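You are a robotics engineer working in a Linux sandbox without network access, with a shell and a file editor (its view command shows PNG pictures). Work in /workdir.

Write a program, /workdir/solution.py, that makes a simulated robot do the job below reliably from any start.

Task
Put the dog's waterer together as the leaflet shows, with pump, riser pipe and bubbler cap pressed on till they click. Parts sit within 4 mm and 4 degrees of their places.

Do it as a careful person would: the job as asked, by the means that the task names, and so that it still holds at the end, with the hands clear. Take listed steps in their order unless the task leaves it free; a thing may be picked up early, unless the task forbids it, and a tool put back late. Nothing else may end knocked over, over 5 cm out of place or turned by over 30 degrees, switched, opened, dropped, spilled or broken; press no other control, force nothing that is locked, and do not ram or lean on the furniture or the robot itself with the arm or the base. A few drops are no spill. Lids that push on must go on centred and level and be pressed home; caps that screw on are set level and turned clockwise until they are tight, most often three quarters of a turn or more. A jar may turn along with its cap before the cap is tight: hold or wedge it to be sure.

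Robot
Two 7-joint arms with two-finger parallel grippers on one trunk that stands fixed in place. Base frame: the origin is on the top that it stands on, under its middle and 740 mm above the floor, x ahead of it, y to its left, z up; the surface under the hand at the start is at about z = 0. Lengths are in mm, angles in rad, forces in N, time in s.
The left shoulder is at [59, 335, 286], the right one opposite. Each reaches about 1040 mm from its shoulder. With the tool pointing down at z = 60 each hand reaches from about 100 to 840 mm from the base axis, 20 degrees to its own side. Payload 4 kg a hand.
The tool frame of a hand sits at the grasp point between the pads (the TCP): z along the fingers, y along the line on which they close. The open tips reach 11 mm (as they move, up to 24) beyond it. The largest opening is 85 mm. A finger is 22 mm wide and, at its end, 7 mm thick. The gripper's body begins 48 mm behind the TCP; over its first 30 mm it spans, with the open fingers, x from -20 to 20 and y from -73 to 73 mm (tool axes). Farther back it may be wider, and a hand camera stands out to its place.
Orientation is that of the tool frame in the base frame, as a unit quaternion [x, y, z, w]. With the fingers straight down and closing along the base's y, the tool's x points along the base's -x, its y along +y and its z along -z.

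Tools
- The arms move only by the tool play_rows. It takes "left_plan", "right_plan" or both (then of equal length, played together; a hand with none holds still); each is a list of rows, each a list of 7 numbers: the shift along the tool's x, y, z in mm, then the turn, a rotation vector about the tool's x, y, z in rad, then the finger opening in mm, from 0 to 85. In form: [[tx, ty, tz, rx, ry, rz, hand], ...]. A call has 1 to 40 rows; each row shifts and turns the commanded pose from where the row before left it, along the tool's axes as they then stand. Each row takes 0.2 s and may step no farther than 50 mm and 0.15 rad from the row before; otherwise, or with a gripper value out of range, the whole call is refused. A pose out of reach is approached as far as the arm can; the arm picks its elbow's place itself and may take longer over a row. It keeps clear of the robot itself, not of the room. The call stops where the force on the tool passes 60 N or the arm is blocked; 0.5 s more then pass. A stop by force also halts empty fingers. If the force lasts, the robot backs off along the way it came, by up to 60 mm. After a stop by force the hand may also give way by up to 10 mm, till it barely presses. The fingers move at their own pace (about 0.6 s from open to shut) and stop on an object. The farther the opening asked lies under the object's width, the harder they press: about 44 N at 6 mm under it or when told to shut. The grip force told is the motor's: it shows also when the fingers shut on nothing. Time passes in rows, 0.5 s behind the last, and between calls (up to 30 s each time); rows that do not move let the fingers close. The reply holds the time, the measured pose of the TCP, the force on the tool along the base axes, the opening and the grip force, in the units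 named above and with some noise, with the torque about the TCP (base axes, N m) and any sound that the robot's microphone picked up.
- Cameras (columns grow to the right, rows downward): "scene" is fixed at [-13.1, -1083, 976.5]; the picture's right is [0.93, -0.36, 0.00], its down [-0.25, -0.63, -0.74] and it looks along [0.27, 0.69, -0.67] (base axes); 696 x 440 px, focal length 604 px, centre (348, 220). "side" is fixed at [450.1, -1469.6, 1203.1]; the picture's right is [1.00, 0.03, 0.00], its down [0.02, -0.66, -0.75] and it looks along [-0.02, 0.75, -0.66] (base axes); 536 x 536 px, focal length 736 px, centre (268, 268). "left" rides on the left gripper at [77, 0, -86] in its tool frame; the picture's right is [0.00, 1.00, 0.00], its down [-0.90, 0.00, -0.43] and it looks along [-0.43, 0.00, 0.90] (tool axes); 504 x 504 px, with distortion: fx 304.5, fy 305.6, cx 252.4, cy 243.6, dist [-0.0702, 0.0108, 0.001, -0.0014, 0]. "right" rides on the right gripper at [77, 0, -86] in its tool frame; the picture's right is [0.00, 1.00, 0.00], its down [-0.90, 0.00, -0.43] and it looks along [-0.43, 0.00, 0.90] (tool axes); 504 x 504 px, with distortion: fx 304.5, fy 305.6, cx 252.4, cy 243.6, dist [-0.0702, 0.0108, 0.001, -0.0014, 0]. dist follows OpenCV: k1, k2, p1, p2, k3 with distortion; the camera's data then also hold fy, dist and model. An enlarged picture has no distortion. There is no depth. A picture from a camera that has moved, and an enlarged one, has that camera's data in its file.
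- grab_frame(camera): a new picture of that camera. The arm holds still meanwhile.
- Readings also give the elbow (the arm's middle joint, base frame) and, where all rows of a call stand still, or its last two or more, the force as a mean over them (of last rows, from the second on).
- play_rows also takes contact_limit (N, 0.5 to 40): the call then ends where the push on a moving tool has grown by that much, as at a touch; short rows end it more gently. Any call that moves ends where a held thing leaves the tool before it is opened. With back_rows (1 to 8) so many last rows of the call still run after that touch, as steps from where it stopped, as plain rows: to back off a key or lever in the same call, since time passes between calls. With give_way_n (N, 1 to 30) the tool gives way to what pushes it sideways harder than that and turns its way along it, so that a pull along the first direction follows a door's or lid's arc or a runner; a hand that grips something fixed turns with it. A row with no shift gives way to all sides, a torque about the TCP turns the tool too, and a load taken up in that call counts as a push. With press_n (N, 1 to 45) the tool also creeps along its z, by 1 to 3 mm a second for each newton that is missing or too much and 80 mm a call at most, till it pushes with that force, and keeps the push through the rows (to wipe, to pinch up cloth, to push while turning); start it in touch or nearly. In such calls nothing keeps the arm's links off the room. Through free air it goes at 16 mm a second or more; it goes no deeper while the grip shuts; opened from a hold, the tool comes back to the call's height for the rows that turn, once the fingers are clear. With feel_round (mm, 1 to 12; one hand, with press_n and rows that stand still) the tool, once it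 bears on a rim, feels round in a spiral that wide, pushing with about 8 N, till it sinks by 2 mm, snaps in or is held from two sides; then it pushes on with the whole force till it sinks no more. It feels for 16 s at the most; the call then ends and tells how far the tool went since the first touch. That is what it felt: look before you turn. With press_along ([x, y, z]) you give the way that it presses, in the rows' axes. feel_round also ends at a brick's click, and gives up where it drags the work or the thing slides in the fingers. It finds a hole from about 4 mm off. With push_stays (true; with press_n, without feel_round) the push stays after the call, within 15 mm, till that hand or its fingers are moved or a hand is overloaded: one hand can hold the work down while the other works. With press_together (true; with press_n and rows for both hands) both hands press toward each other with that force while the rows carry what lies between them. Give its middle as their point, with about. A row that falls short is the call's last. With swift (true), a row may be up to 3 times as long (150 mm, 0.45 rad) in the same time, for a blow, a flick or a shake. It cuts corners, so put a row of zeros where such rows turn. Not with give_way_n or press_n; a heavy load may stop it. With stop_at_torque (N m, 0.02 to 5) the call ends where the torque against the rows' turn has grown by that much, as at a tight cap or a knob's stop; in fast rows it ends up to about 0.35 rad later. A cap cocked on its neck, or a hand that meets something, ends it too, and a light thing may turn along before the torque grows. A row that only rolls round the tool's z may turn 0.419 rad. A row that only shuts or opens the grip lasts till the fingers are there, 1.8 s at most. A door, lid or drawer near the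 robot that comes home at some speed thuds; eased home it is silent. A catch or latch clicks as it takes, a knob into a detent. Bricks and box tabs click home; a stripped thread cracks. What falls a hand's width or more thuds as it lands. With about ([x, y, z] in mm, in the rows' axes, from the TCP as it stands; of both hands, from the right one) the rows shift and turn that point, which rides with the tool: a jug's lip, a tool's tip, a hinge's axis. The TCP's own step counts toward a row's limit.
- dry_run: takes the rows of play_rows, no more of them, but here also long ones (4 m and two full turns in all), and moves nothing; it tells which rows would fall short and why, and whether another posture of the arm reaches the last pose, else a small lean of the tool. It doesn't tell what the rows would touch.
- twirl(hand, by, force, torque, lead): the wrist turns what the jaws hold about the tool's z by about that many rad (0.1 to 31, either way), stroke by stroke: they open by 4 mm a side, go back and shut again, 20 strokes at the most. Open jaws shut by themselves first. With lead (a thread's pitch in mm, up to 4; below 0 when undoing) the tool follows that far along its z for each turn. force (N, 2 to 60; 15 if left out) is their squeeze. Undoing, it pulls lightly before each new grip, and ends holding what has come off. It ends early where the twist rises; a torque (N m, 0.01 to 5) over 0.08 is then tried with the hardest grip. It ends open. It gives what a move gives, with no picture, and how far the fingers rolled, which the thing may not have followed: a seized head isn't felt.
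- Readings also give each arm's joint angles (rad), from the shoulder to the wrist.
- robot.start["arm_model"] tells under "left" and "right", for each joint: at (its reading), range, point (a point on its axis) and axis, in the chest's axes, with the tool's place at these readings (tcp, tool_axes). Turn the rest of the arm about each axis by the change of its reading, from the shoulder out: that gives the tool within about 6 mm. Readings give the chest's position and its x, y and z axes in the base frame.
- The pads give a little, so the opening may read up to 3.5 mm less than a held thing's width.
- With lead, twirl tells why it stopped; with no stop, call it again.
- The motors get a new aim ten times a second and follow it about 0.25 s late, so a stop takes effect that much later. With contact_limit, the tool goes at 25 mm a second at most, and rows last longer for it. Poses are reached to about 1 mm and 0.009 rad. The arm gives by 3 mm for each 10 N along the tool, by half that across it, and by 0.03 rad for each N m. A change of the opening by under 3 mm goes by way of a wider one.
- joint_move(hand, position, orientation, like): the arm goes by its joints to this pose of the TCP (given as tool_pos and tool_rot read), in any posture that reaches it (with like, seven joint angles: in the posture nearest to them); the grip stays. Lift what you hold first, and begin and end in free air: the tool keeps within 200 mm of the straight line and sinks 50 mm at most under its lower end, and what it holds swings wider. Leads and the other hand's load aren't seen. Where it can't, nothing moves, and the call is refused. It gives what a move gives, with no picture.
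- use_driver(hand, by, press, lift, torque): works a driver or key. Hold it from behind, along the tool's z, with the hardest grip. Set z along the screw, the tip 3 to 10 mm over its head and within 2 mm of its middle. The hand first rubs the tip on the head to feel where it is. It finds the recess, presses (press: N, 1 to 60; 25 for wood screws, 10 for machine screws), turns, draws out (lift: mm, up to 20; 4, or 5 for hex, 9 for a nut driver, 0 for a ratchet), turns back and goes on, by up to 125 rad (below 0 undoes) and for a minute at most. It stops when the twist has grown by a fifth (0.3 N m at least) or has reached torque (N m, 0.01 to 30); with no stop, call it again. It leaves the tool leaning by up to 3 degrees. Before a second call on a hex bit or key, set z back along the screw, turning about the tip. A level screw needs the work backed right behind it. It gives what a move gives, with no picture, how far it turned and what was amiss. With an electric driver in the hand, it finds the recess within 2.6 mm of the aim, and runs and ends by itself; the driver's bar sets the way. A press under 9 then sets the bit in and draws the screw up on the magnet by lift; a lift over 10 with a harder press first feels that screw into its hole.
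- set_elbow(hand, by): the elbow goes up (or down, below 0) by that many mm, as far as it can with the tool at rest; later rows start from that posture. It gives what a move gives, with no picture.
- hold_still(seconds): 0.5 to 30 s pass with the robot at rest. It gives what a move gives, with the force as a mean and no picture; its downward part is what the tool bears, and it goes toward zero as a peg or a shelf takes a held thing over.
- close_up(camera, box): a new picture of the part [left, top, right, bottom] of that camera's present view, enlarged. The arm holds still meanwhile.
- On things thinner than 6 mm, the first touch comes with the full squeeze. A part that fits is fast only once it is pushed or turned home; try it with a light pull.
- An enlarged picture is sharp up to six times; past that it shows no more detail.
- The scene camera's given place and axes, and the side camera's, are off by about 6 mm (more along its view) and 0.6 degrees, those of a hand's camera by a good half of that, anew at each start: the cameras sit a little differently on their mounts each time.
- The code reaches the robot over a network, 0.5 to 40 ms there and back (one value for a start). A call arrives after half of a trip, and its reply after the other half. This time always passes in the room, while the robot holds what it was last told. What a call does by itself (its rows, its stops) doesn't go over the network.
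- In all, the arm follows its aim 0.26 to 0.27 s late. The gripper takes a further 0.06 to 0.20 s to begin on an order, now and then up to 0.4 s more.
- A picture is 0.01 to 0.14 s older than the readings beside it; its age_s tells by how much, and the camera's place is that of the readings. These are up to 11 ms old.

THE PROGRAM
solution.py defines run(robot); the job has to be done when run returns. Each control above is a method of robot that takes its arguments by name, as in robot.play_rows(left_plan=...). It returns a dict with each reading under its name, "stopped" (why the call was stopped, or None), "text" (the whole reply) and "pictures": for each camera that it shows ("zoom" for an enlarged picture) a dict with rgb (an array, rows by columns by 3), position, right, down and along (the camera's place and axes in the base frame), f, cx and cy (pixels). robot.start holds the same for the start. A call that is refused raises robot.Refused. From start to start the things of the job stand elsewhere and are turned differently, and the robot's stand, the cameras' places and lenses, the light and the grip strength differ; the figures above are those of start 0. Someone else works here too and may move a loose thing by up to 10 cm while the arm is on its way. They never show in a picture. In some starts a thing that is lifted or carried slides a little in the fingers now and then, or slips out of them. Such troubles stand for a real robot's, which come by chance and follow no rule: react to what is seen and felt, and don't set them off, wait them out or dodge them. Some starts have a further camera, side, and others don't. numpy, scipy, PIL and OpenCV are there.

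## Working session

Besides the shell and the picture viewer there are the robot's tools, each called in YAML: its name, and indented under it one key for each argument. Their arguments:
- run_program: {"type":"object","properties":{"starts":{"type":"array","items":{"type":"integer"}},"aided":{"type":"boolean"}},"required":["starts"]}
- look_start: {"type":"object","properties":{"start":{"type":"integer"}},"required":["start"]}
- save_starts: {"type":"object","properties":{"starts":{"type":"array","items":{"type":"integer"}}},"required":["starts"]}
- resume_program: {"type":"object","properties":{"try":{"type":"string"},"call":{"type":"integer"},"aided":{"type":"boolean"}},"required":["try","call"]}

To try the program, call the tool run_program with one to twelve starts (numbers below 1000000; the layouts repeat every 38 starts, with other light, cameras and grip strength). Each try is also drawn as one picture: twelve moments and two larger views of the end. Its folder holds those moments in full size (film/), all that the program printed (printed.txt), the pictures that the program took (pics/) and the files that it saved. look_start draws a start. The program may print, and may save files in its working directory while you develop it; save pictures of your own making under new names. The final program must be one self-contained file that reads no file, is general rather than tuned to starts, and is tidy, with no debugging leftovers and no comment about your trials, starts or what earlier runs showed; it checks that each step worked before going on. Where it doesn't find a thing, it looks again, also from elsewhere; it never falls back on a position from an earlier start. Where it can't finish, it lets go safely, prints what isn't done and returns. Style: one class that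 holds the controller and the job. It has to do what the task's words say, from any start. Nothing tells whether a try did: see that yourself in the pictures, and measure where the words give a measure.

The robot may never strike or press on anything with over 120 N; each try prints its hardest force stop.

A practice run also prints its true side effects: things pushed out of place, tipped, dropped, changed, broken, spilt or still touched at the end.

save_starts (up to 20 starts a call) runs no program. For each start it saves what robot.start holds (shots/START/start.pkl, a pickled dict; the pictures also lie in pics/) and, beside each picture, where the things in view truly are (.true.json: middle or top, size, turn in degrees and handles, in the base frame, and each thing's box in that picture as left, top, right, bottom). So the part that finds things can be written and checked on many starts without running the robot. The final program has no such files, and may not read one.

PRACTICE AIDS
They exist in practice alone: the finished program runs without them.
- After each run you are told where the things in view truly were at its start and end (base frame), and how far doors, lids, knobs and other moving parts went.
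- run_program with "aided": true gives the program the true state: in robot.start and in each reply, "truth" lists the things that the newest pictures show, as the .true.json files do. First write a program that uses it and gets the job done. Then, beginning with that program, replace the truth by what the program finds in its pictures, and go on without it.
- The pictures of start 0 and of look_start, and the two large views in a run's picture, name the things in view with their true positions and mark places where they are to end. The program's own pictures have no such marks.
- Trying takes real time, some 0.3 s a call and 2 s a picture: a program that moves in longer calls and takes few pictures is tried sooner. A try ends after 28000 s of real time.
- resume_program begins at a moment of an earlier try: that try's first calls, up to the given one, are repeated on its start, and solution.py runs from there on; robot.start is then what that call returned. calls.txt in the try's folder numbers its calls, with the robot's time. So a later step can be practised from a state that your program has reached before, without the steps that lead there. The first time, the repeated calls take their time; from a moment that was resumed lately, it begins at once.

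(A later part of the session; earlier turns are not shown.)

```bash
cd /workdir; cat src/50_handle.py
```

```text
    # ------------------------------------------------------------------ handling

    @staticmethod
    def middle(name, pose):
        return pose[0] + pose[1] * PARTS[name]["height"] / 2

    def assembly(self):
        return [(name, self.place[name]) for name in ("basin", *self.done)]

    def held_pose(self):
        """Foot and axis of the held part in the base frame."""
        position, axes = self.pose(self.held["hand"])
        return position + axes @ self.held["pose"][0], axes @ self.held["pose"][1]

    def note_held(self, pose):
        """Keeps the held part's foot and axis in the tool frame."""
        position, axes = self.pose(self.held["hand"])
        self.held["pose"] = (pose[0] - position) @ axes, pose[1] @ axes

    def holds(self):
        return bool(self.held) and abs(self.state[self.held["hand"] + "_opening"] - self.held["width"]) < 4.5

    def check_grip(self):
        if not self.holds():
            raise RuntimeError("it is not between the fingers")

    def measure(self, name, hand, spread):
        """Measures a part near its noted place from where the hand is, unless it is hidden; gives its middle."""
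        (foot, axis), among = self.place[name], self.others(name)
        view = self.look(hand, self.middle(name, (foot, axis)), 38 + spread)
        if len(self.outline(name, (foot, axis), view, among)[0]) < 45:
            return self.middle(name, (foot, axis))
        guesses = [(foot, axis)]
        if name == "ring":      # its two ends differ only by a chamfer
            guesses.append((foot + PARTS[name]["height"] * axis, -axis))
        pose, share = max((self.fit(name, [view], guess, (spread, spread, 0, 0, 0, 0), among=among)
                           for guess in guesses), key=lambda result: result[1])
        if share < (FOUND if axis[2] > 0.999 and name not in DISCS else FAINT):
            raise RuntimeError("it is not where it was seen")
        self.place[name] = pose
        return self.middle(name, pose)

    def measure_held(self, needed=FOUND):
        """Measures how the part lies in the fingers; gives the whole picture taken for it, or None."""
        name, hand = self.held["name"], self.held["hand"]
        self.check_grip()
        whole, close = self.look(hand), self.look(hand, self.middle(name, self.held_pose()), 45)
        views = [close, dict(whole, eye=close["eye"], axes=close["axes"], tool=close["tool"])]
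        position, axes = self.pose(hand)
        pads = position + 12 * axes[:, 2]
        best, fine = (needed, None), (2, 1, 3, 0.02, 0.08, 0)
        for spreads in ([fine], [(5, 1, 8, 0.015, 0.2, 0), fine], [(8, 1.5, 14, 0.03, 0.45, 0), fine]):
            pose = self.held_pose()
            for spread in spreads:
                pose, share = self.fit(name, views, pose, spread, axes, pads, among=self.assembly())
            best = max(best, (share, pose), key=lambda result: result[0])
            if share > 0.7:
                break
        if best[1] is None:
            return None
        self.note_held(best[1])
        return whole

    def grip_point(self, name, band, axes):
        """Where the tool has to be for its pads to close on a band of a part; None if the ground is in the way."""
        (foot, axis), (width, height), out = self.place[name], band, self.way_out(axes)
        slant = self.lean_of(axes, axis)
        height = width / 2 if height is None else height + max(8, 8 * np.cos(slant) + 11 * np.sin(slant))
        tips = foot + axis * height + 8 * axes[:, 2]
        ground = max(self.hull(name, self.place[name])[:, 2].min(), 0)
        rise = max(ground + 2 - tips[2] + np.abs(axes[2, :2]) @ [11, width / 2 + 16], 0) / out[2]
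        if rise > 9 or rise * -out @ axes[:, 2] > 6:
            return None
        return tips + rise * out - self.tip_reach(width) * axes[:, 2]

    def grips(self, name, band):
        """Attitudes at which the fingers close on a band of a part, with their costs."""
        axis = self.place[name][1]
        if band[1] is None:
            return [(60 * abs(lean), self.attitude(np.arctan2(axis[1], axis[0]) + side * np.pi / 2, lean))
                    for side in (-1, 1) for lean in np.radians(np.arange(-48, 49, 4)) if abs(axis[2]) < 0.2]
        level = np.cross(UP, axis) if abs(axis[2]) < 0.9999 else np.array([1.0, 0.0, 0.0])
        limit = 0.63 if name in DISCS else max(0.63, np.arccos(axis[2]) + 0.3)
        options = []
        for heading in HEADINGS:
            closing = self.turn(axis * heading) @ level / np.linalg.norm(level)
            if abs(closing[2]) < 0.55:
                down = (closing[2] * closing - UP) / np.sqrt(1 - closing[2] ** 2)
                for lean in np.radians(np.arange(-64, 65, 4)):
                    axes = np.c_[np.cross(closing, down), closing, down] @ self.turn([0, lean, 0])
                    angles = np.array([self.lean_of(axes), self.lean_of(axes, axis)])
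                    if angles[1] < limit:
                        options.append((angles @ [40, 60] + 30 * angles @ angles + 60 * abs(closing[2]), axes))
        return options

    def reach_for(self, name, band, opening, choice):
        """Brings the open fingers round a part, measuring it on the way."""
        _, hand, position, axes, way = choice
        over = self.hull(name, self.place[name])[:, 2].max() - position[2] + self.tip_reach(band[0])
        clear = (self.carry_height() + 15 - position[2]) * (np.hypot(*(position - self.place["basin"][0])[:2]) < 160)
        from_middle = position - self.middle(name, self.place[name])
        self.park(OTHER[hand])
        self.swing(hand, position + way / way[2] * max(over + 50, 95, clear + 10), axes)
        self.set_fingers(hand, opening)
        position = self.measure(name, hand, 10) + from_middle
        self.go(hand, position + way / way[2] * max(over + 25, clear), axes, step=20)
        stopped = self.glide(hand, position, axes, step=5, contact_limit=5)
        if stopped and 3 < np.linalg.norm(self.pose(hand)[0] - position) < 12:
            stopped = self.glide(hand, position, axes, step=2, contact_limit=8)
        try:
            if np.linalg.norm(self.pose(hand)[0] - position) > (4 if stopped else 7):
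                raise RuntimeError("the fingers did not get all the way to it")
            position = self.measure(name, hand, 3) + from_middle
        except RuntimeError:
            self.glide(hand, self.pose(hand)[0] + 70 * way, step=12)
            raise
        if not stopped:
            self.settle(hand, position, axes)

    def choose_grip(self, name, camera_inward, tight):
        """The best band of a part that a hand has room for, with an opening and a pose to approach it; or None.

        If tight, the hand may come closer to its surroundings than it usually does.
        """
        hands = self.hands_for(self.place[name][0])
        roll = -1.6 * SIDE[hands[0]] if camera_inward else None
        for slack, band, margin in itertools.product((0, 4, 8) if tight else (0,), PARTS[name]["bands"], (18, 9)):
            opening = min(band[0] + margin, 85)
            balls = self.hand_balls(opening)
            balls[balls[:, 3] > 6, 3] -= slack
            choice = self.choose_pose(hands, self.grips(name, band), functools.partial(self.grip_point, name, band),
                                      balls, [name], roll, slanted=True)
            if choice:
                return band, opening, choice
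        return None

    def pick(self, name, band, opening, choice):
        """Grips a part; tells whether that grip will do to put it in."""
        hand, width = choice[1], band[0]
        self.reach_for(name, band, opening, choice)
        self.held = dict(name=name, hand=hand, width=width)
        self.note_held(self.place[name])
        self.held["pose"][0][1] -= self.middle(name, self.held["pose"])[1]    # closing draws it to the middle
        self.set_fingers(hand, max(width - 10, 0))
        self.check_grip()
        return band == PARTS[name]["bands"][0] and self.lean_of(self.pose(hand)[1], self.place[name][1]) < 0.3

    def drag_clear(self, name, veer):
        """Rests the shut fingers on a part that no grip can get at, and draws it at an angle veer to the most room."""
        middle = self.middle(name, self.place[name])
        shift = max(self.circle(28, 0, HEADINGS),
                    key=lambda shift: self.clearance(np.array([middle + shift + 55 * UP]), np.zeros(1), [name]))
        attitudes = [(60 * abs(lean), self.attitude(heading, lean))
                     for heading in HEADINGS for lean in np.radians(np.arange(-30, 31, 5))]
        choice = self.choose_pose(self.hands_for(middle), attitudes,
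                                  lambda axes: middle + 3 * UP - self.tip_reach(0) * axes[:, 2],
                                  self.hand_balls(0.0), [name], slanted=True)
        if choice is None:
            raise RuntimeError("no hand has room to get at it")
        _, hand, position, axes, way = choice
        self.park(OTHER[hand])
        self.swing(hand, position + 125 * way, axes)
        self.set_fingers(hand, 0.0)
        if self.glide(hand, position, axes, step=4, contact_limit=2):
            self.glide(hand, self.pose(hand)[0] + self.turn(UP * veer) @ shift - UP, step=3, contact_limit=12)
        self.go(hand, self.pose(hand)[0] + 125 * way, step=15)
        self.set_fingers(hand, 85.0)

    def aim_held(self, foot):
        """The tool pose that stands the held part upright on a point in the basin."""
        name, hand = self.held["name"], self.held["hand"]
        upright = self.levelled()
        choice = self.choose_pose([hand], [(0, self.turn(UP * heading) @ upright) for heading in HEADINGS],
                                  lambda axes: foot - axes @ self.held["pose"][0],
                                  self.hand_balls(min(85.0, self.held["width"] + 18)), [name, "basin", *self.done],
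                                  self.roll_of(hand, *self.pose(hand)))
        if choice is None:
            raise RuntimeError("this hand cannot bring it into the basin")
        return choice[2:4]

    def levelled(self):
        """The nearest tool attitude at which the held part is upright."""
        axis = self.held_pose()[1]
        tilt = np.cross(axis, UP)
        tilt *= np.arctan2(np.linalg.norm(tilt), axis[2]) / (np.linalg.norm(tilt) + 1e-12)
        return self.turn(tilt) @ self.pose(self.held["hand"])[1]

    def lift(self, height):
        """Takes the held part up, edging out from under whatever is in its way."""
        name, hand = self.held["name"], self.held["hand"]
        (position, axes), balls = self.pose(hand), self.load_balls()

        def merit(aside):
            way = [(position + aside * min(rise / 20, 1) + rise * UP, axes) for rise in (*range(8, 60, 4), 70, 85, 100)]
            return min(self.pose_clearance(way, balls, [name]), 3) - 0.1 * np.linalg.norm(aside)

        aside = max((shift for size in (0, 7, 14, 24) for shift in self.circle(size, 0, HEADINGS[::3])), key=merit)
        if aside.any() and not self.threaded(name):
            self.go(hand, position + aside + 20 * UP, step=5, contact_limit=8)
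        self.rise(hand, height)
        self.check_grip()

    def carry(self, position, axes):
        """Lifts the held part and takes it to a tool pose, on an arc round the shoulder."""
        name, hand = self.held["name"], self.held["hand"]
        self.lift(position[2])
        begin, begin_axes = self.pose(hand)
        pivot = self.shoulder(hand) * [1, 1, 0]
        polar = np.array([(self.bearing(hand, end), np.hypot(*(end - pivot)[:2]), end[2]) for end in (begin, position)])
        sweep = polar[1, 0] - polar[0, 0]
        spin = sweep + self.roll_of(hand, position, axes) - self.roll_of(hand, begin, begin_axes)
        rest = self.turn_of((self.turn(UP * spin) @ begin_axes).T @ axes)
        balls = self.load_balls()
        ways = []
        for lift, bulge in itertools.product((0, 40, 90), (0, -60, 60, -130)):
            length = np.hypot(sweep * polar[:, 1].max(), np.ptp(polar[:, 1]) + 2 * abs(bulge)) + 2 * lift
            count = int(max(length / 24, (abs(spin) + np.linalg.norm(rest)) / 0.085)) + 3
            poses = []
            for share in np.arange(1, count + 1) / count:
                share -= 0.06 * np.sin(2 * np.pi * share)
                detour = np.sin(np.pi * share) * np.r_[0, bulge, lift]
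                angle, radius, height = polar[0] + share * (polar[1] - polar[0]) + detour
                poses.append((pivot + [radius * np.cos(angle), radius * np.sin(angle), height],
                              self.turn(UP * spin * share) @ begin_axes @ self.turn(rest * share)))
            if all(self.within_reach(hand, *pose) for pose in poses):
                ways.append((min(self.pose_clearance(poses, balls, [name]), 12) - 0.01 * (lift + abs(bulge)), poses))
        gap, poses = max(ways, key=lambda way: way[0], default=(-1, None))
        if gap < 0:
            raise RuntimeError("there is no free way to carry it")
        stopped = self.play(hand, self.rows_through(hand, poses))
        self.check_grip()
        if stopped:
            raise RuntimeError(f"the {hand} hand was stopped: {stopped}")

    def carry_height(self):
        """The height of a carried part's foot: clear of the basin and of what stands in it."""
        return 16 + max(pose[0][2] + PARTS[other]["height"] for other, pose in self.assembly())

    @staticmethod
    def depth_of(balls, axes):
        """How far below the grasp point a held part or a fingertip reaches at an attitude."""
        return float((1.35 * balls[:, 3] - balls[:, :3] @ axes[2])[balls[:, 3] <= 6].max())

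    def release(self):
        """Opens the fingers and draws the hand up."""
        name, hand = self.held["name"], self.held["hand"]
        self.place[name] = self.held_pose()
        self.set_fingers(hand, min(85.0, self.held["width"] + 18))
        self.held = None
        self.rise(hand, max(self.pose(hand)[0][2] + 90, 185))
        self.set_fingers(hand, 85.0)

    def choose_spot(self):
        """A tool pose that sets the held part on a free spot of the table, as upright as the grip allows."""
        name, hand = self.held["name"], self.held["hand"]
        here, axis = self.held_pose()[0], self.held["pose"][1]
        spots = []
        for x, y in itertools.product(range(170, 590, 40), range(-520, 380, 40)):
            if 330 < np.hypot(*([x, y] - self.shoulder(hand)[:2])) < 600 and y * SIDE[hand] > -200:
                room = self.clearance(np.array([[x, y, 2.0]]), np.zeros(1), [name]) - PARTS[name]["radius"]
                if room > 15:
                    spots.append((0.1 * np.hypot(*([x, y] - here[:2])) - min(room, 90), x, y))
        upright = np.arctan2(-axis[0], -axis[2]) * (abs(axis[1]) < 0.3)
        leans = upright - np.sign(upright) * np.arange(0, abs(upright) + 0.01, 0.08)
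        attitudes = [(300 * abs(lean - upright), self.attitude(heading, lean))
                     for heading in HEADINGS for lean in leans if abs(lean) < 1.2]
        middle, balls, choices = self.middle(name, self.held["pose"]), self.load_balls(), []
        while spots:
            penalty, x, y = min(spots)
            spots = [spot for spot in spots if np.hypot(spot[1] - x, spot[2] - y) > 50]
            choice = self.choose_pose([hand], attitudes,
                                      lambda axes: np.r_[[x, y] - axes[:2] @ middle, self.depth_of(balls, axes)],
                                      balls, [name], self.roll_of(hand, *self.pose(hand)))
            if choice and self.route(hand, choice[2] + 100 * UP, choice[3])[0] >= 0:
                choices.append((choice[0] + 0.5 * penalty, *choice[2:4]))
                if choice[0] < 25 + attitudes[0][0] or len(choices) == 15:
                    break
        if not choices:
            raise RuntimeError("there is no free spot to put it down")
        return min(choices, key=lambda choice: choice[0])[1:]

    def set_down(self):
        """Puts the held part on the table; tells whether it was upright when let go."""
        name, hand = self.held["name"], self.held["hand"]
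        position, axes = self.pose(hand)
        self.lift(max(position[2] + 30, self.carry_height() + self.depth_of(self.load_balls(), axes)))
        self.measure_held(0.5)
        position, axes = self.choose_spot()
        self.swing(hand, position + 100 * UP, axes)
        self.check_grip()
        self.go(hand, position + 25 * UP, axes, step=18)
        self.glide(hand, position - 5 * UP, axes, step=2.5, contact_limit=3)
        self.check_grip()
        self.release()
        foot, axis = self.place[name]
        if axis[2] > 0.99:
            self.place[name] = (foot * [1, 1, 0], UP)
        return axis[2] > 0.99

    # ------------------------------------------------------------------ joining

    def mate_point(self, name):
        """Where the axis of a part's mate is at the height of its mouth."""
        foot, axis = self.place[PARTS[name]["mate"]]
        return (foot + axis * (PARTS[name]["entry"] - foot[2])) * [1, 1, 0]

    def follow_basin(self, view, spread):
        """Measures the basin while a part is held, and follows it if it has crept; tells whether it was there."""
        name = "dish" if "dish" in self.done else "basin"
        among = self.assembly() + [(self.held["name"], self.held_pose())]
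        pose, share = self.fit(name, [view], self.place[name], (spread, spread, 0, 0, 0, 0), among=among)
        if share >= FAINT and np.linalg.norm(pose[0] - self.place[name][0]) > 2:
            self.shift_assembly(pose[0] - self.place[name][0])
        return share >= FAINT

    def find_basin(self, hand):
        """Looks with the free hand's camera for where the basin has gone."""
        self.park(OTHER[hand])
        last = self.place["basin"][0]
        for ahead in (0, -70, 60):
            self.swing(hand, last + [ahead, 0, 290], self.attitude(self.bearing(hand, last) + 1.6 * SIDE[hand]))
            sheet = self.without_leaflet(self.colour_map(self.look(hand)))
            foot = self.match(sheet, "basin", (last, UP), 140)[2][0]
            self.shift_assembly(foot - self.place["basin"][0])
            if self.follow_basin(self.look(hand, foot + 60 * UP, 115), 9):
                self.park(hand)
                return
        self.shift_assembly(last - self.place["basin"][0])
        raise RuntimeError("the basin cannot be found")

    def shift_assembly(self, shift):
        for name, (foot, axis) in self.assembly():
            self.place[name] = (foot + shift, axis)

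    def ease(self, hand, rest, limit, until):
        """Pushes down in small steps, giving way sideways, until until() holds or the push reaches limit."""
        force = self.nudge(hand, np.zeros(3)) - rest
        for _ in range(22):
            if until() or force[2] > limit:
                break
            aside = np.clip(0.3 * force[:2], -1.2, 1.2) * (np.hypot(*force[:2]) > 0.7)
            force = self.nudge(hand, np.r_[aside, -1.3 * (np.hypot(*force[:2]) < 3)]) - rest
            self.check_grip()
        done = until()
        if force[2] > 8:
            self.nudge(hand, np.r_[0.2 * force[:2], (force[2] - 5) / 3])
        return done

    def snapped(self, name):
        """Whether as many clicks have been heard as it takes to hold the parts up to this one."""
        return self.sounds.count("snap") - self.sounds.count("pop") >= sum(
            PARTS[other]["clicks"] for other in ORDER[:ORDER.index(name) + 1])

    def threaded(self, name):
        """Whether a loose part already sits on its mate, if not yet on its seat."""
        foot, axis = self.place[name]
        return (np.hypot(*(foot - self.mate_point(name))[:2]) < 3.5 and axis[2] > 0.995
                and foot[2] < PARTS[name]["entry"] + 1)

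    def seated(self, name):
        """Whether a part stands upright on its seat and, if it should, has clicked."""
        foot, axis = self.place[name]
        return (self.threaded(name) and axis[2] > 0.9985 and abs(foot[2] - PARTS[name]["seat"]) < 2.5
                and (self.snapped(name) or not PARTS[name]["clicks"]))

    def push_home(self, name, hand):
        """Pushes the held part down its mate to its seat; tells whether it got there."""
        part = PARTS[name]

        def above_seat():
            return self.held_pose()[0][2] - part["seat"]

        rest = self.nudge(hand, np.zeros(3))
        goal = 3.5 if part["clicks"] else -4.0
        snaps = self.sounds.count("snap")
        for _ in range(4):
            if above_seat() < goal + 1:
                break
            stopped = self.glide(hand, self.pose(hand)[0] - UP * (above_seat() - goal), step=3, contact_limit=3)
            self.check_grip()
            stuck = above_seat()
            if not stopped or stuck < max(goal + 1, 1.8):
                break
            if not self.ease(hand, rest, 7, lambda: above_seat() < max(stuck - 2.5, 1.8)):
                return False
        if part["clicks"]:
            return self.ease(hand, rest, 26, lambda: self.snapped(name)) or self.sounds.count("snap") > snaps
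        return above_seat() < 2.2

    def insert(self, name, hand):
        """Takes the held part over its mate and down to its seat."""
        part, searched = PARTS[name], False
        for _ in range(4):
            position, axes = self.aim_held(self.mate_point(name) + UP * part["seat"])
            heading = self.heading_of(axes)
            aside = -30 * np.r_[np.cos(heading), np.sin(heading), 0] * (name in DISCS)
            waiting = position + aside + UP * (self.carry_height() - part["seat"])
            self.carry(waiting, axes)
            view = self.measure_held()
            if view is None:
                raise RuntimeError("it cannot be made out between the fingers")
            if not self.follow_basin(view, 5) and not searched:
                self.find_basin(OTHER[hand])
                searched = True
                continue
            level = self.levelled()
            base = self.mate_point(name) - level @ self.held["pose"][0]
            mouth = base + UP * (part["entry"] + 6)
            self.go(hand, base + UP * max(self.held_pose()[0][2], part["entry"] + 12), level, step=10)
            if not self.glide(hand, mouth, level, step=5, contact_limit=4):
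                self.settle(hand, mouth, level)
                if self.push_home(name, hand):
                    return
            self.check_grip()
            self.rise(hand, waiting[2])
        raise RuntimeError("it does not go home")

    def join(self, name):
        """Seats the held part, lets go and checks that it stays."""
        hand, part = self.held["hand"], PARTS[name]
        if not (self.threaded(name) and self.push_home(name, hand)):
            self.insert(name, hand)
        self.release()
        view = self.look(hand, self.middle(name, self.place[name]), max(45, part["radius"] + 10))
        share, pose = self.fit_seated(name, [view], self.place[name][0])
        if share < FAINT:
            raise RuntimeError("it has not stayed on its seat")
        self.place[name] = pose
```

```bash
cd /workdir; cat src/45_fallen.py src/60_job.py; cat ed.py build.sh; ls runs/038_start324/pics | head -120
```

```text
    # ------------------------------------------------------------------ finding a part that lies anyhow

    def others(self, name):
        return [(other, pose) for other, pose in self.place.items() if other != name]

    def hull(self, name, pose):
        """The outermost points of a part."""
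        angles = np.linspace(0, 2 * np.pi, 36 if PARTS[name]["radius"] > 50 else 16, endpoint=False)
        corners = cv2.convexHull(np.array(PARTS[name]["profile"], np.float32))[:, 0]
        points = np.concatenate([self.circle(radius, height, angles) for radius, height in corners])
        return pose[0] + points @ self.frame_of(pose[1]).T

    def support_gap(self, name, pose):
        """How far a part in this pose would be from touching anything; below zero, how far it would be sunk."""
        hull = self.hull(name, pose)
        gaps = [hull[:, 2]]
        for other, other_pose in self.others(name):
            gaps += [self.gaps_to(other, other_pose, hull), self.gaps_to(name, pose, self.hull(other, other_pose))]
        return np.concatenate(gaps).min()

    def likely_poses(self, name, maps, middle):
        """Tries a part's outline in all directions round a point; gives scores and poses."""
        part, reach = PARTS[name], 22
        step = CELL * max(0.8, np.hypot(part["radius"], part["height"] / 2) / 45)
        patches = []
        for sheet in maps:
            drop = sheet["eye"][2] - middle[2]
            zoom = CELL * drop / sheet["eye"][2] / step
            centre = 100 + zoom * (sheet["centre"] - self.project(sheet, middle))
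            warp = np.c_[zoom * np.eye(2), centre - zoom * sheet["centre"]]
            rgb = cv2.warpAffine(sheet["rgb"], warp, (200, 200))
            patch = dict(sheet, rgb=rgb, focal=zoom * sheet["focal"], centre=centre)
            colour = cv2.warpAffine((sheet[part["colour"]] * sheet["seen"]).astype(np.float32), warp, (200, 200))
            layers = self.edge_layers(patch, 1.0) * cv2.dilate(colour, np.ones((5, 5)))
            layers = np.pad(layers, [(0, 0), (reach, reach), (reach, reach)])
            windows = sliding_window_view(layers, (2 * reach + 1, 2 * reach + 1), axis=(1, 2))
            patches.append((patch, windows, (middle - sheet["eye"])[:2] / drop / step))
        ups = np.linspace(1, 0.3 if name in DISCS else -1.0, 300)
        results = []
        for up, angle in zip(ups, 2.39996 * np.arange(len(ups))):
            axis = self.circle(np.sqrt(1 - up * up), up, [angle])[0]
            pose, planes = (middle - axis * part["height"] / 2, axis), []
            for patch, windows, slant in patches:
                points, normals = self.outline(name, pose, patch, stride=3)
                columns, rows = np.round(self.project(patch, points)).astype(int).T
                planes.append((windows[self.layer_of(normals), rows, columns].sum(axis=0) / (len(points) + 5), slant))
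            best = (-1.0, None)
            for rise in np.arange(max(-1 - self.hull(name, pose)[:, 2].min(), -30), 30, 1.5 * step):
                total = sum(cv2.warpAffine(plane, np.c_[np.eye(2), -rise * slant], plane.shape)
                            for plane, slant in planes)
                _, score, _, (column, row) = cv2.minMaxLoc(total)
                if score > best[0]:
                    best = score, (pose[0] + [step * (column - reach), step * (row - reach), rise], axis)
            if best[1]:
                results.append(best)
        return results

    def identify(self, name, views, guesses):
        """Fits the upright one and the best of some guessed poses to enlarged pictures; gives a share and a pose."""
        def doubt(pose):
            gap = self.support_gap(name, pose)
            return 0.02 * np.clip(gap - 3, 0, 8) + 0.05 * max(-gap - 3, 0)

        poses = []
        for _, pose in sorted(guesses, key=lambda guess: doubt(guess[1]) / 2 - guess[0]):
            if not any(pose[1] @ other[1] > 0.92 and
                       np.linalg.norm(self.middle(name, pose) - self.middle(name, other)) < 15 for other in poses):
                poses.append(pose)
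        results = [(0.0, None)]
        for pose in poses[:1] + [pose for _, pose in guesses if pose[1][2] == 1] + poses[1:12]:
            for shift, turn in ((5, 0.2), (3, 0.1), (1.5, 0.04)):
                gap = self.support_gap(name, pose)
                if 3 < gap < 15:
                    pose = pose[0] - gap * UP, pose[1]
                pose, share = self.fit(name, views, pose, (shift, shift, shift, turn, turn, 0), self.frame_of(pose[1]),
                                       self.middle(name, pose), self.others(name))
                if not 0.33 < share < 0.75:
                    break
            results.append((share - doubt(pose), pose))
            if results[-1][0] > 0.8:
                break
        return max(results, key=lambda result: result[0])

    def fit_seated(self, name, views, point):
        """Fits a part as sitting on its seat, close to a point; gives the best share and its pose."""
        seat, best = np.r_[point[:2], PARTS[name]["seat"]], (-1.0, None)
        for shift in (np.zeros(3), *self.circle(1.4, 0, HEADINGS[::6])):
            pose, share = self.fit(name, views, (seat + shift, UP), (0.3, 0.3, 0.5, 0.005, 0.005, 0),
                                   among=self.assembly())
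            best = max(best, (share, pose), key=lambda result: result[0])
            if share > 0.7:
                break
        return best

    def best_pose(self, name, maps, views, spot):
        """How a part lies near a spot, be it anyhow, flat on the table or on its seat; gives a share and a pose."""
        share, pose = self.identify(name, views, self.likely_poses(name, maps, spot))
        results = [(share, pose)]
        if pose and pose[1][2] > 0.99 and self.hull(name, pose)[:, 2].min() < 4:
            pose, share = self.fit(name, views, (pose[0] * [1, 1, 0], UP), (4, 4, 0, 0, 0, 0), among=self.others(name))
            results.append((1.2 * share, pose))
        if np.hypot(*(spot - self.mate_point(name))[:2]) < 45:
            results.append(self.fit_seated(name, views, self.mate_point(name)))
        return max(results, key=lambda result: result[0])

    def overlook(self, point, distance, roll=None):
        """Brings a hand to where its camera looks down on a point, with room to either side; gives hand and pose."""
        balls = np.concatenate([self.hand_balls(85.0) + [0, aside, 0, 0] for aside in (-70, 0, 70)])
        attitudes = [(100 * abs(lean), self.attitude(heading, lean))
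                     for heading in HEADINGS for lean in np.radians(np.arange(-30, 31, 10))]
        choice = self.choose_pose(self.hands_for(point), attitudes, lambda axes: point - axes @ [30, 0, distance],
                                  balls, [], roll)
        if choice is None:
            return None
        self.park(OTHER[choice[1]])
        self.swing(*choice[1:4])
        return choice[1:4]

    def inspect(self, name, spot, roll):
        """Looks at a spot from two sides; if the part is there, notes how it lies and gives True."""
        vantage = self.overlook(np.r_[spot[:2], max(15, spot[2] - 15)], 165, roll)
        if vantage is None:
            return False
        hand, position, axes = vantage
        maps, views = [], []
        for aside in (70, -70):
            self.go(hand, position + aside * axes[:, 1], axes)
            maps.append(self.without_leaflet(self.colour_map(self.look(hand))))
            views.append(self.look(hand, spot, 65 + 0.6 * PARTS[name]["radius"]))
        share, pose = self.best_pose(name, maps, views, spot)
        if share >= 0.55:
            self.place[name] = pose
        return share >= 0.55

    def hiding_places(self, name, view):
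        """Spots where a lost part may lie, each with a penalty: patches of its colour, and things to land on."""
        sheet, basin = self.without_leaflet(self.colour_map(view)), self.place["basin"][0]
        high = 90 if name in DISCS else min(105, PARTS[name]["seat"] + PARTS[name]["height"] / 2)
        around = [np.zeros(3)] if name in DISCS else [np.zeros(3), *self.circle(55, 0, HEADINGS[::6])]
        spots = [(110, basin + high * UP)]
        for other, pose in self.others(name):
            if {PARTS[name]["colour"], PARTS[other]["colour"]} in ({"pale"}, {"pale", "grey"}, {"dark", "carbon"}):
                sheet["seen"] = sheet["seen"] & ~self.silhouette(sheet["eye"], other, pose)
            if other in (*DISCS, "basin"):
                spots += [(150, pose[0] + 25 * UP + shift) for shift in around]
        spots += [(0, spot) for spot in self.spots_of(sheet, name, 25)]
        return spots + [(0, spot) for spot in self.spots_of(sheet, name, high) if np.hypot(*(spot - basin)[:2]) < 130]

    def recover(self, name):
        """Finds a part that has fallen or has been moved."""
        last, spots, tried = self.middle(name, self.place.pop(name)) * [1, 1, 0], [], []
        lookouts = sorted(LOOKOUTS, key=lambda lookout: np.hypot(*(last[:2] - lookout[1:3])))

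        def rating(penalty, spot):
            return penalty + np.hypot(*(spot - last)[:2]) + 250 * sum(np.linalg.norm(spot - old) < 30 for old in tried)

        for turn, lookout in enumerate([None, *lookouts]):
            try:
                vantage = None if lookout else self.overlook(last, 290)
                view = self.look(vantage[0]) if vantage else self.look_out(lookout or lookouts[0])
                spots += self.hiding_places(name, view)
                for _ in range(3):
                    penalty, spot = min(spots, key=lambda item: rating(*item))
                    if rating(penalty, spot) > 280 + 60 * turn:
                        break
                    tried.append(spot)
                    if self.inspect(name, spot, (None, 0.0)[turn % 2]):
                        return
            except RuntimeError as trouble:
                print(f"Looking for the {name}: {trouble}.")
        raise RuntimeError(f"cannot find the {name}")

    # ------------------------------------------------------------------ the job

    def look_out(self, lookout):
        """A picture of the table from one of the lookouts."""
        hand, x, y, heading = lookout
        if abs(self.pose(OTHER[hand])[0][1] - y) < 380:
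            self.park(OTHER[hand])
        self.swing(hand, np.array([x, y, 320.0]), self.attitude(np.radians(heading)))
        return self.look(hand)

    def search(self, names, views, lookouts, doubt=3.0):
        """Finds things in the given pictures, and in pictures from further lookouts while any is missing."""
        missing, lookouts = list(names), list(lookouts)
        maps = [self.colour_map(view) for view in views]
        while True:
            if self.leaflet is not None or self.find_leaflet(maps):
                free = [self.without_leaflet(sheet) for sheet in maps]
                for name in list(missing):
                    pose = self.find(name, free, [other for other in self.place if other not in missing], doubt)
                    if pose:
                        missing.remove(name)
                        self.place[name] = pose
            if not missing:
                return
            if not lookouts:
                raise RuntimeError(f"cannot find the {', '.join(missing)}")
            views.append(self.look_out(lookouts.pop(0)))
            maps.append(self.colour_map(views[-1]))

    def calibrate(self, hand):
        """Looks at the basin from four poses to learn how the hand's camera sits."""
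        self.park(OTHER[hand])
        for _ in range(3):
            foot, views = self.place["basin"][0], []
            for roll, height, aside in ((-1.55, 180, 0), (1.6, 180, 0), (1.6, 280, 70), (1.6, 280, -70)):
                axes = self.attitude(self.bearing(hand, foot) + SIDE[hand] * roll)
                (self.go if aside else self.swing)(hand, foot + height * UP + aside * axes[:, 1], axes)
                views.append(self.look(hand, foot + 40 * UP, 120))
            if self.solve_mount(hand, views) > 0.55:
                return
            self.mount[hand] = np.zeros(6)
            self.search(["basin"], [self.look(hand)], LOOKOUTS, doubt=10.0)
        raise RuntimeError(f"the {hand} camera cannot measure the basin")

    def survey(self):
        """Finds the leaflet and all parts, and calibrates both cameras."""
        for hand in SIDE:
            position, _ = self.pose(hand)
            self.go(hand, np.array([min(position[0], 410), position[1], 285]))
        views = [self.look_out(lookout) for lookout in LOOKOUTS[:3]]
        self.search(["basin"], views, LOOKOUTS[3:], doubt=10.0)
        self.calibrate("left")
        by_left = self.place["basin"][0]
        self.calibrate("right")
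        if np.linalg.norm(by_left - self.place["basin"][0]) < 4:
            self.offset["left"] = by_left - self.place["basin"][0]
        self.search(["tray", "dish", "filter", "ring", "cap", "pump", "pipe"], views, LOOKOUTS[len(views):])
        for name, (foot, _) in self.place.items():
            self.walls = np.maximum(self.walls, foot[:2] + PARTS[name]["radius"] + [45, 10])

    def install(self, name):
        """Gets one part onto its seat, from wherever it lies or falls."""
        drags = 0
        for attempt in range(18):
            if self.seated(name):
                return
            try:
                grip = self.choose_grip(name, camera_inward=attempt % 3 == 2, tight=drags > 0)
                drags = 0 if grip else drags + 1
                if not grip:
                    self.drag_clear(name, 1.3 * max(drags - 2, 0))
                elif self.pick(name, *grip):
                    self.join(name)
                    return
                elif self.set_down():
                    continue
            except RuntimeError as trouble:
                print(f"The {name}: {trouble}.")
                self.free_hands()
            self.recover(name)
        raise RuntimeError(f"the {name} would not go in")

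    def free_hands(self):
        """Puts down what is still held, and lifts both hands."""
        if self.held:
            hand = self.held["hand"]
            try:
                self.check_grip()
                self.set_down()
            except RuntimeError:
                if self.holds():
                    self.glide(hand, self.pose(hand)[0] * [1, 1, 0], step=5, contact_limit=3)
                if self.held:
                    self.release()
        for hand in SIDE:
            self.rise(hand, 185)
            if self.opening[hand] < 85:
                self.set_fingers(hand, 85.0)

    def work(self):
        """Does the job, takes the hands clear and tells how it went."""
        try:
            self.survey()
            for name in ORDER:
                self.install(name)
                self.done.append(name)
        except Exception as trouble:
            print(f"Stopped: {trouble}.")
        try:
            self.free_hands()
            for hand in SIDE:
                self.park(hand)
        except RuntimeError as trouble:
            print(f"The hands are not parked: {trouble}.")
        if len(self.done) < len(ORDER):
            print(f"Not put in: {', '.join(ORDER[len(self.done):])}.")
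        elif not self.snapped("cap"):
            print("All parts are in, but one that had clicked has come loose again.")
        else:
            print("The waterer is put together.")


def run(robot):
    Assembler(robot).work()
def sub(f,a,b):
    s=open(f).read(); assert s.count(a)==1,(f,a,s.count(a)); open(f,'w').write(s.replace(a,b))
def cut(f,a,b,new):
    s=open(f).read(); i=s.index(a); j=s.index(b,i) if b else len(s); open(f,'w').write(s[:i]+new+s[j:])
H,A,M,S,F,G,K,J=['src/'+n+'.py' for n in '00_head 10_arm 20_move 30_see 40_find 45_fallen 50_handle 60_job'.split()]
#!/bin/bash
cd /workdir; if [ "$1" = final ]; then cat src/*.py > solution.py; else (cat src/*.py devlog.py; sed "s/^INJECT=0/INJECT=${1:-0}/" dev_d.py) > solution.py; fi; python -m py_compile solution.py && echo built
000_left.json
000_left.png
000_right.json
000_right.png
000_scene.json
000_scene.png
000_side.json
000_side.png
006_left.json
006_left.png
011_right.json
011_right.png
015_right.json
015_right.png
020_zoom.json
020_zoom.png
024_zoom.json
024_zoom.png
027_zoom.json
027_zoom.png
031_zoom.json
031_zoom.png
036_zoom.json
036_zoom.png
040_zoom.json
040_zoom.png
043_zoom.json
043_zoom.png
047_zoom.json
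047_zoom.png
052_zoom.json
052_zoom.png
057_zoom.json
057_zoom.png
065_right.json
065_right.png
068_zoom.json
068_zoom.png
089_zoom.json
089_zoom.png
094_zoom.json
094_zoom.png
098_zoom.json
098_zoom.png
104_right.json
104_right.png
106_zoom.json
106_zoom.png
119_zoom.json
119_zoom.png
123_zoom.json
123_zoom.png
131_right.json
131_right.png
133_zoom.json
133_zoom.png
148_zoom.json
148_zoom.png
152_zoom.json
152_zoom.png
157_zoom.json
157_zoom.png
162_right.json
162_right.png
164_zoom.json
164_zoom.png
181_zoom.json
181_zoom.png
186_zoom.json
186_zoom.png
191_zoom.json
191_zoom.png
198_left.json
198_left.png
200_zoom.json
200_zoom.png
213_zoom.json
213_zoom.png
217_zoom.json
217_zoom.png
221_zoom.json
221_zoom.png
228_left.json
228_left.png
232_left.json
232_left.png
237_left.json
237_left.png
239_zoom.json
239_zoom.png
242_left.json
242_left.png
244_zoom.json
244_zoom.png
248_zoom.json
248_zoom.png
252_zoom.json
252_zoom.png
258_left.json
258_left.png
260_zoom.json
260_zoom.png
271_zoom.json
271_zoom.png
275_zoom.json
275_zoom.png
283_left.json
283_left.png
285_zoom.json
285_zoom.png
296_zoom.json
296_zoom.png
301_zoom.json
301_zoom.png
305_zoom.json
305_zoom.png
313_right.json
313_right.png
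315_zoom.json
315_zoom.png
```

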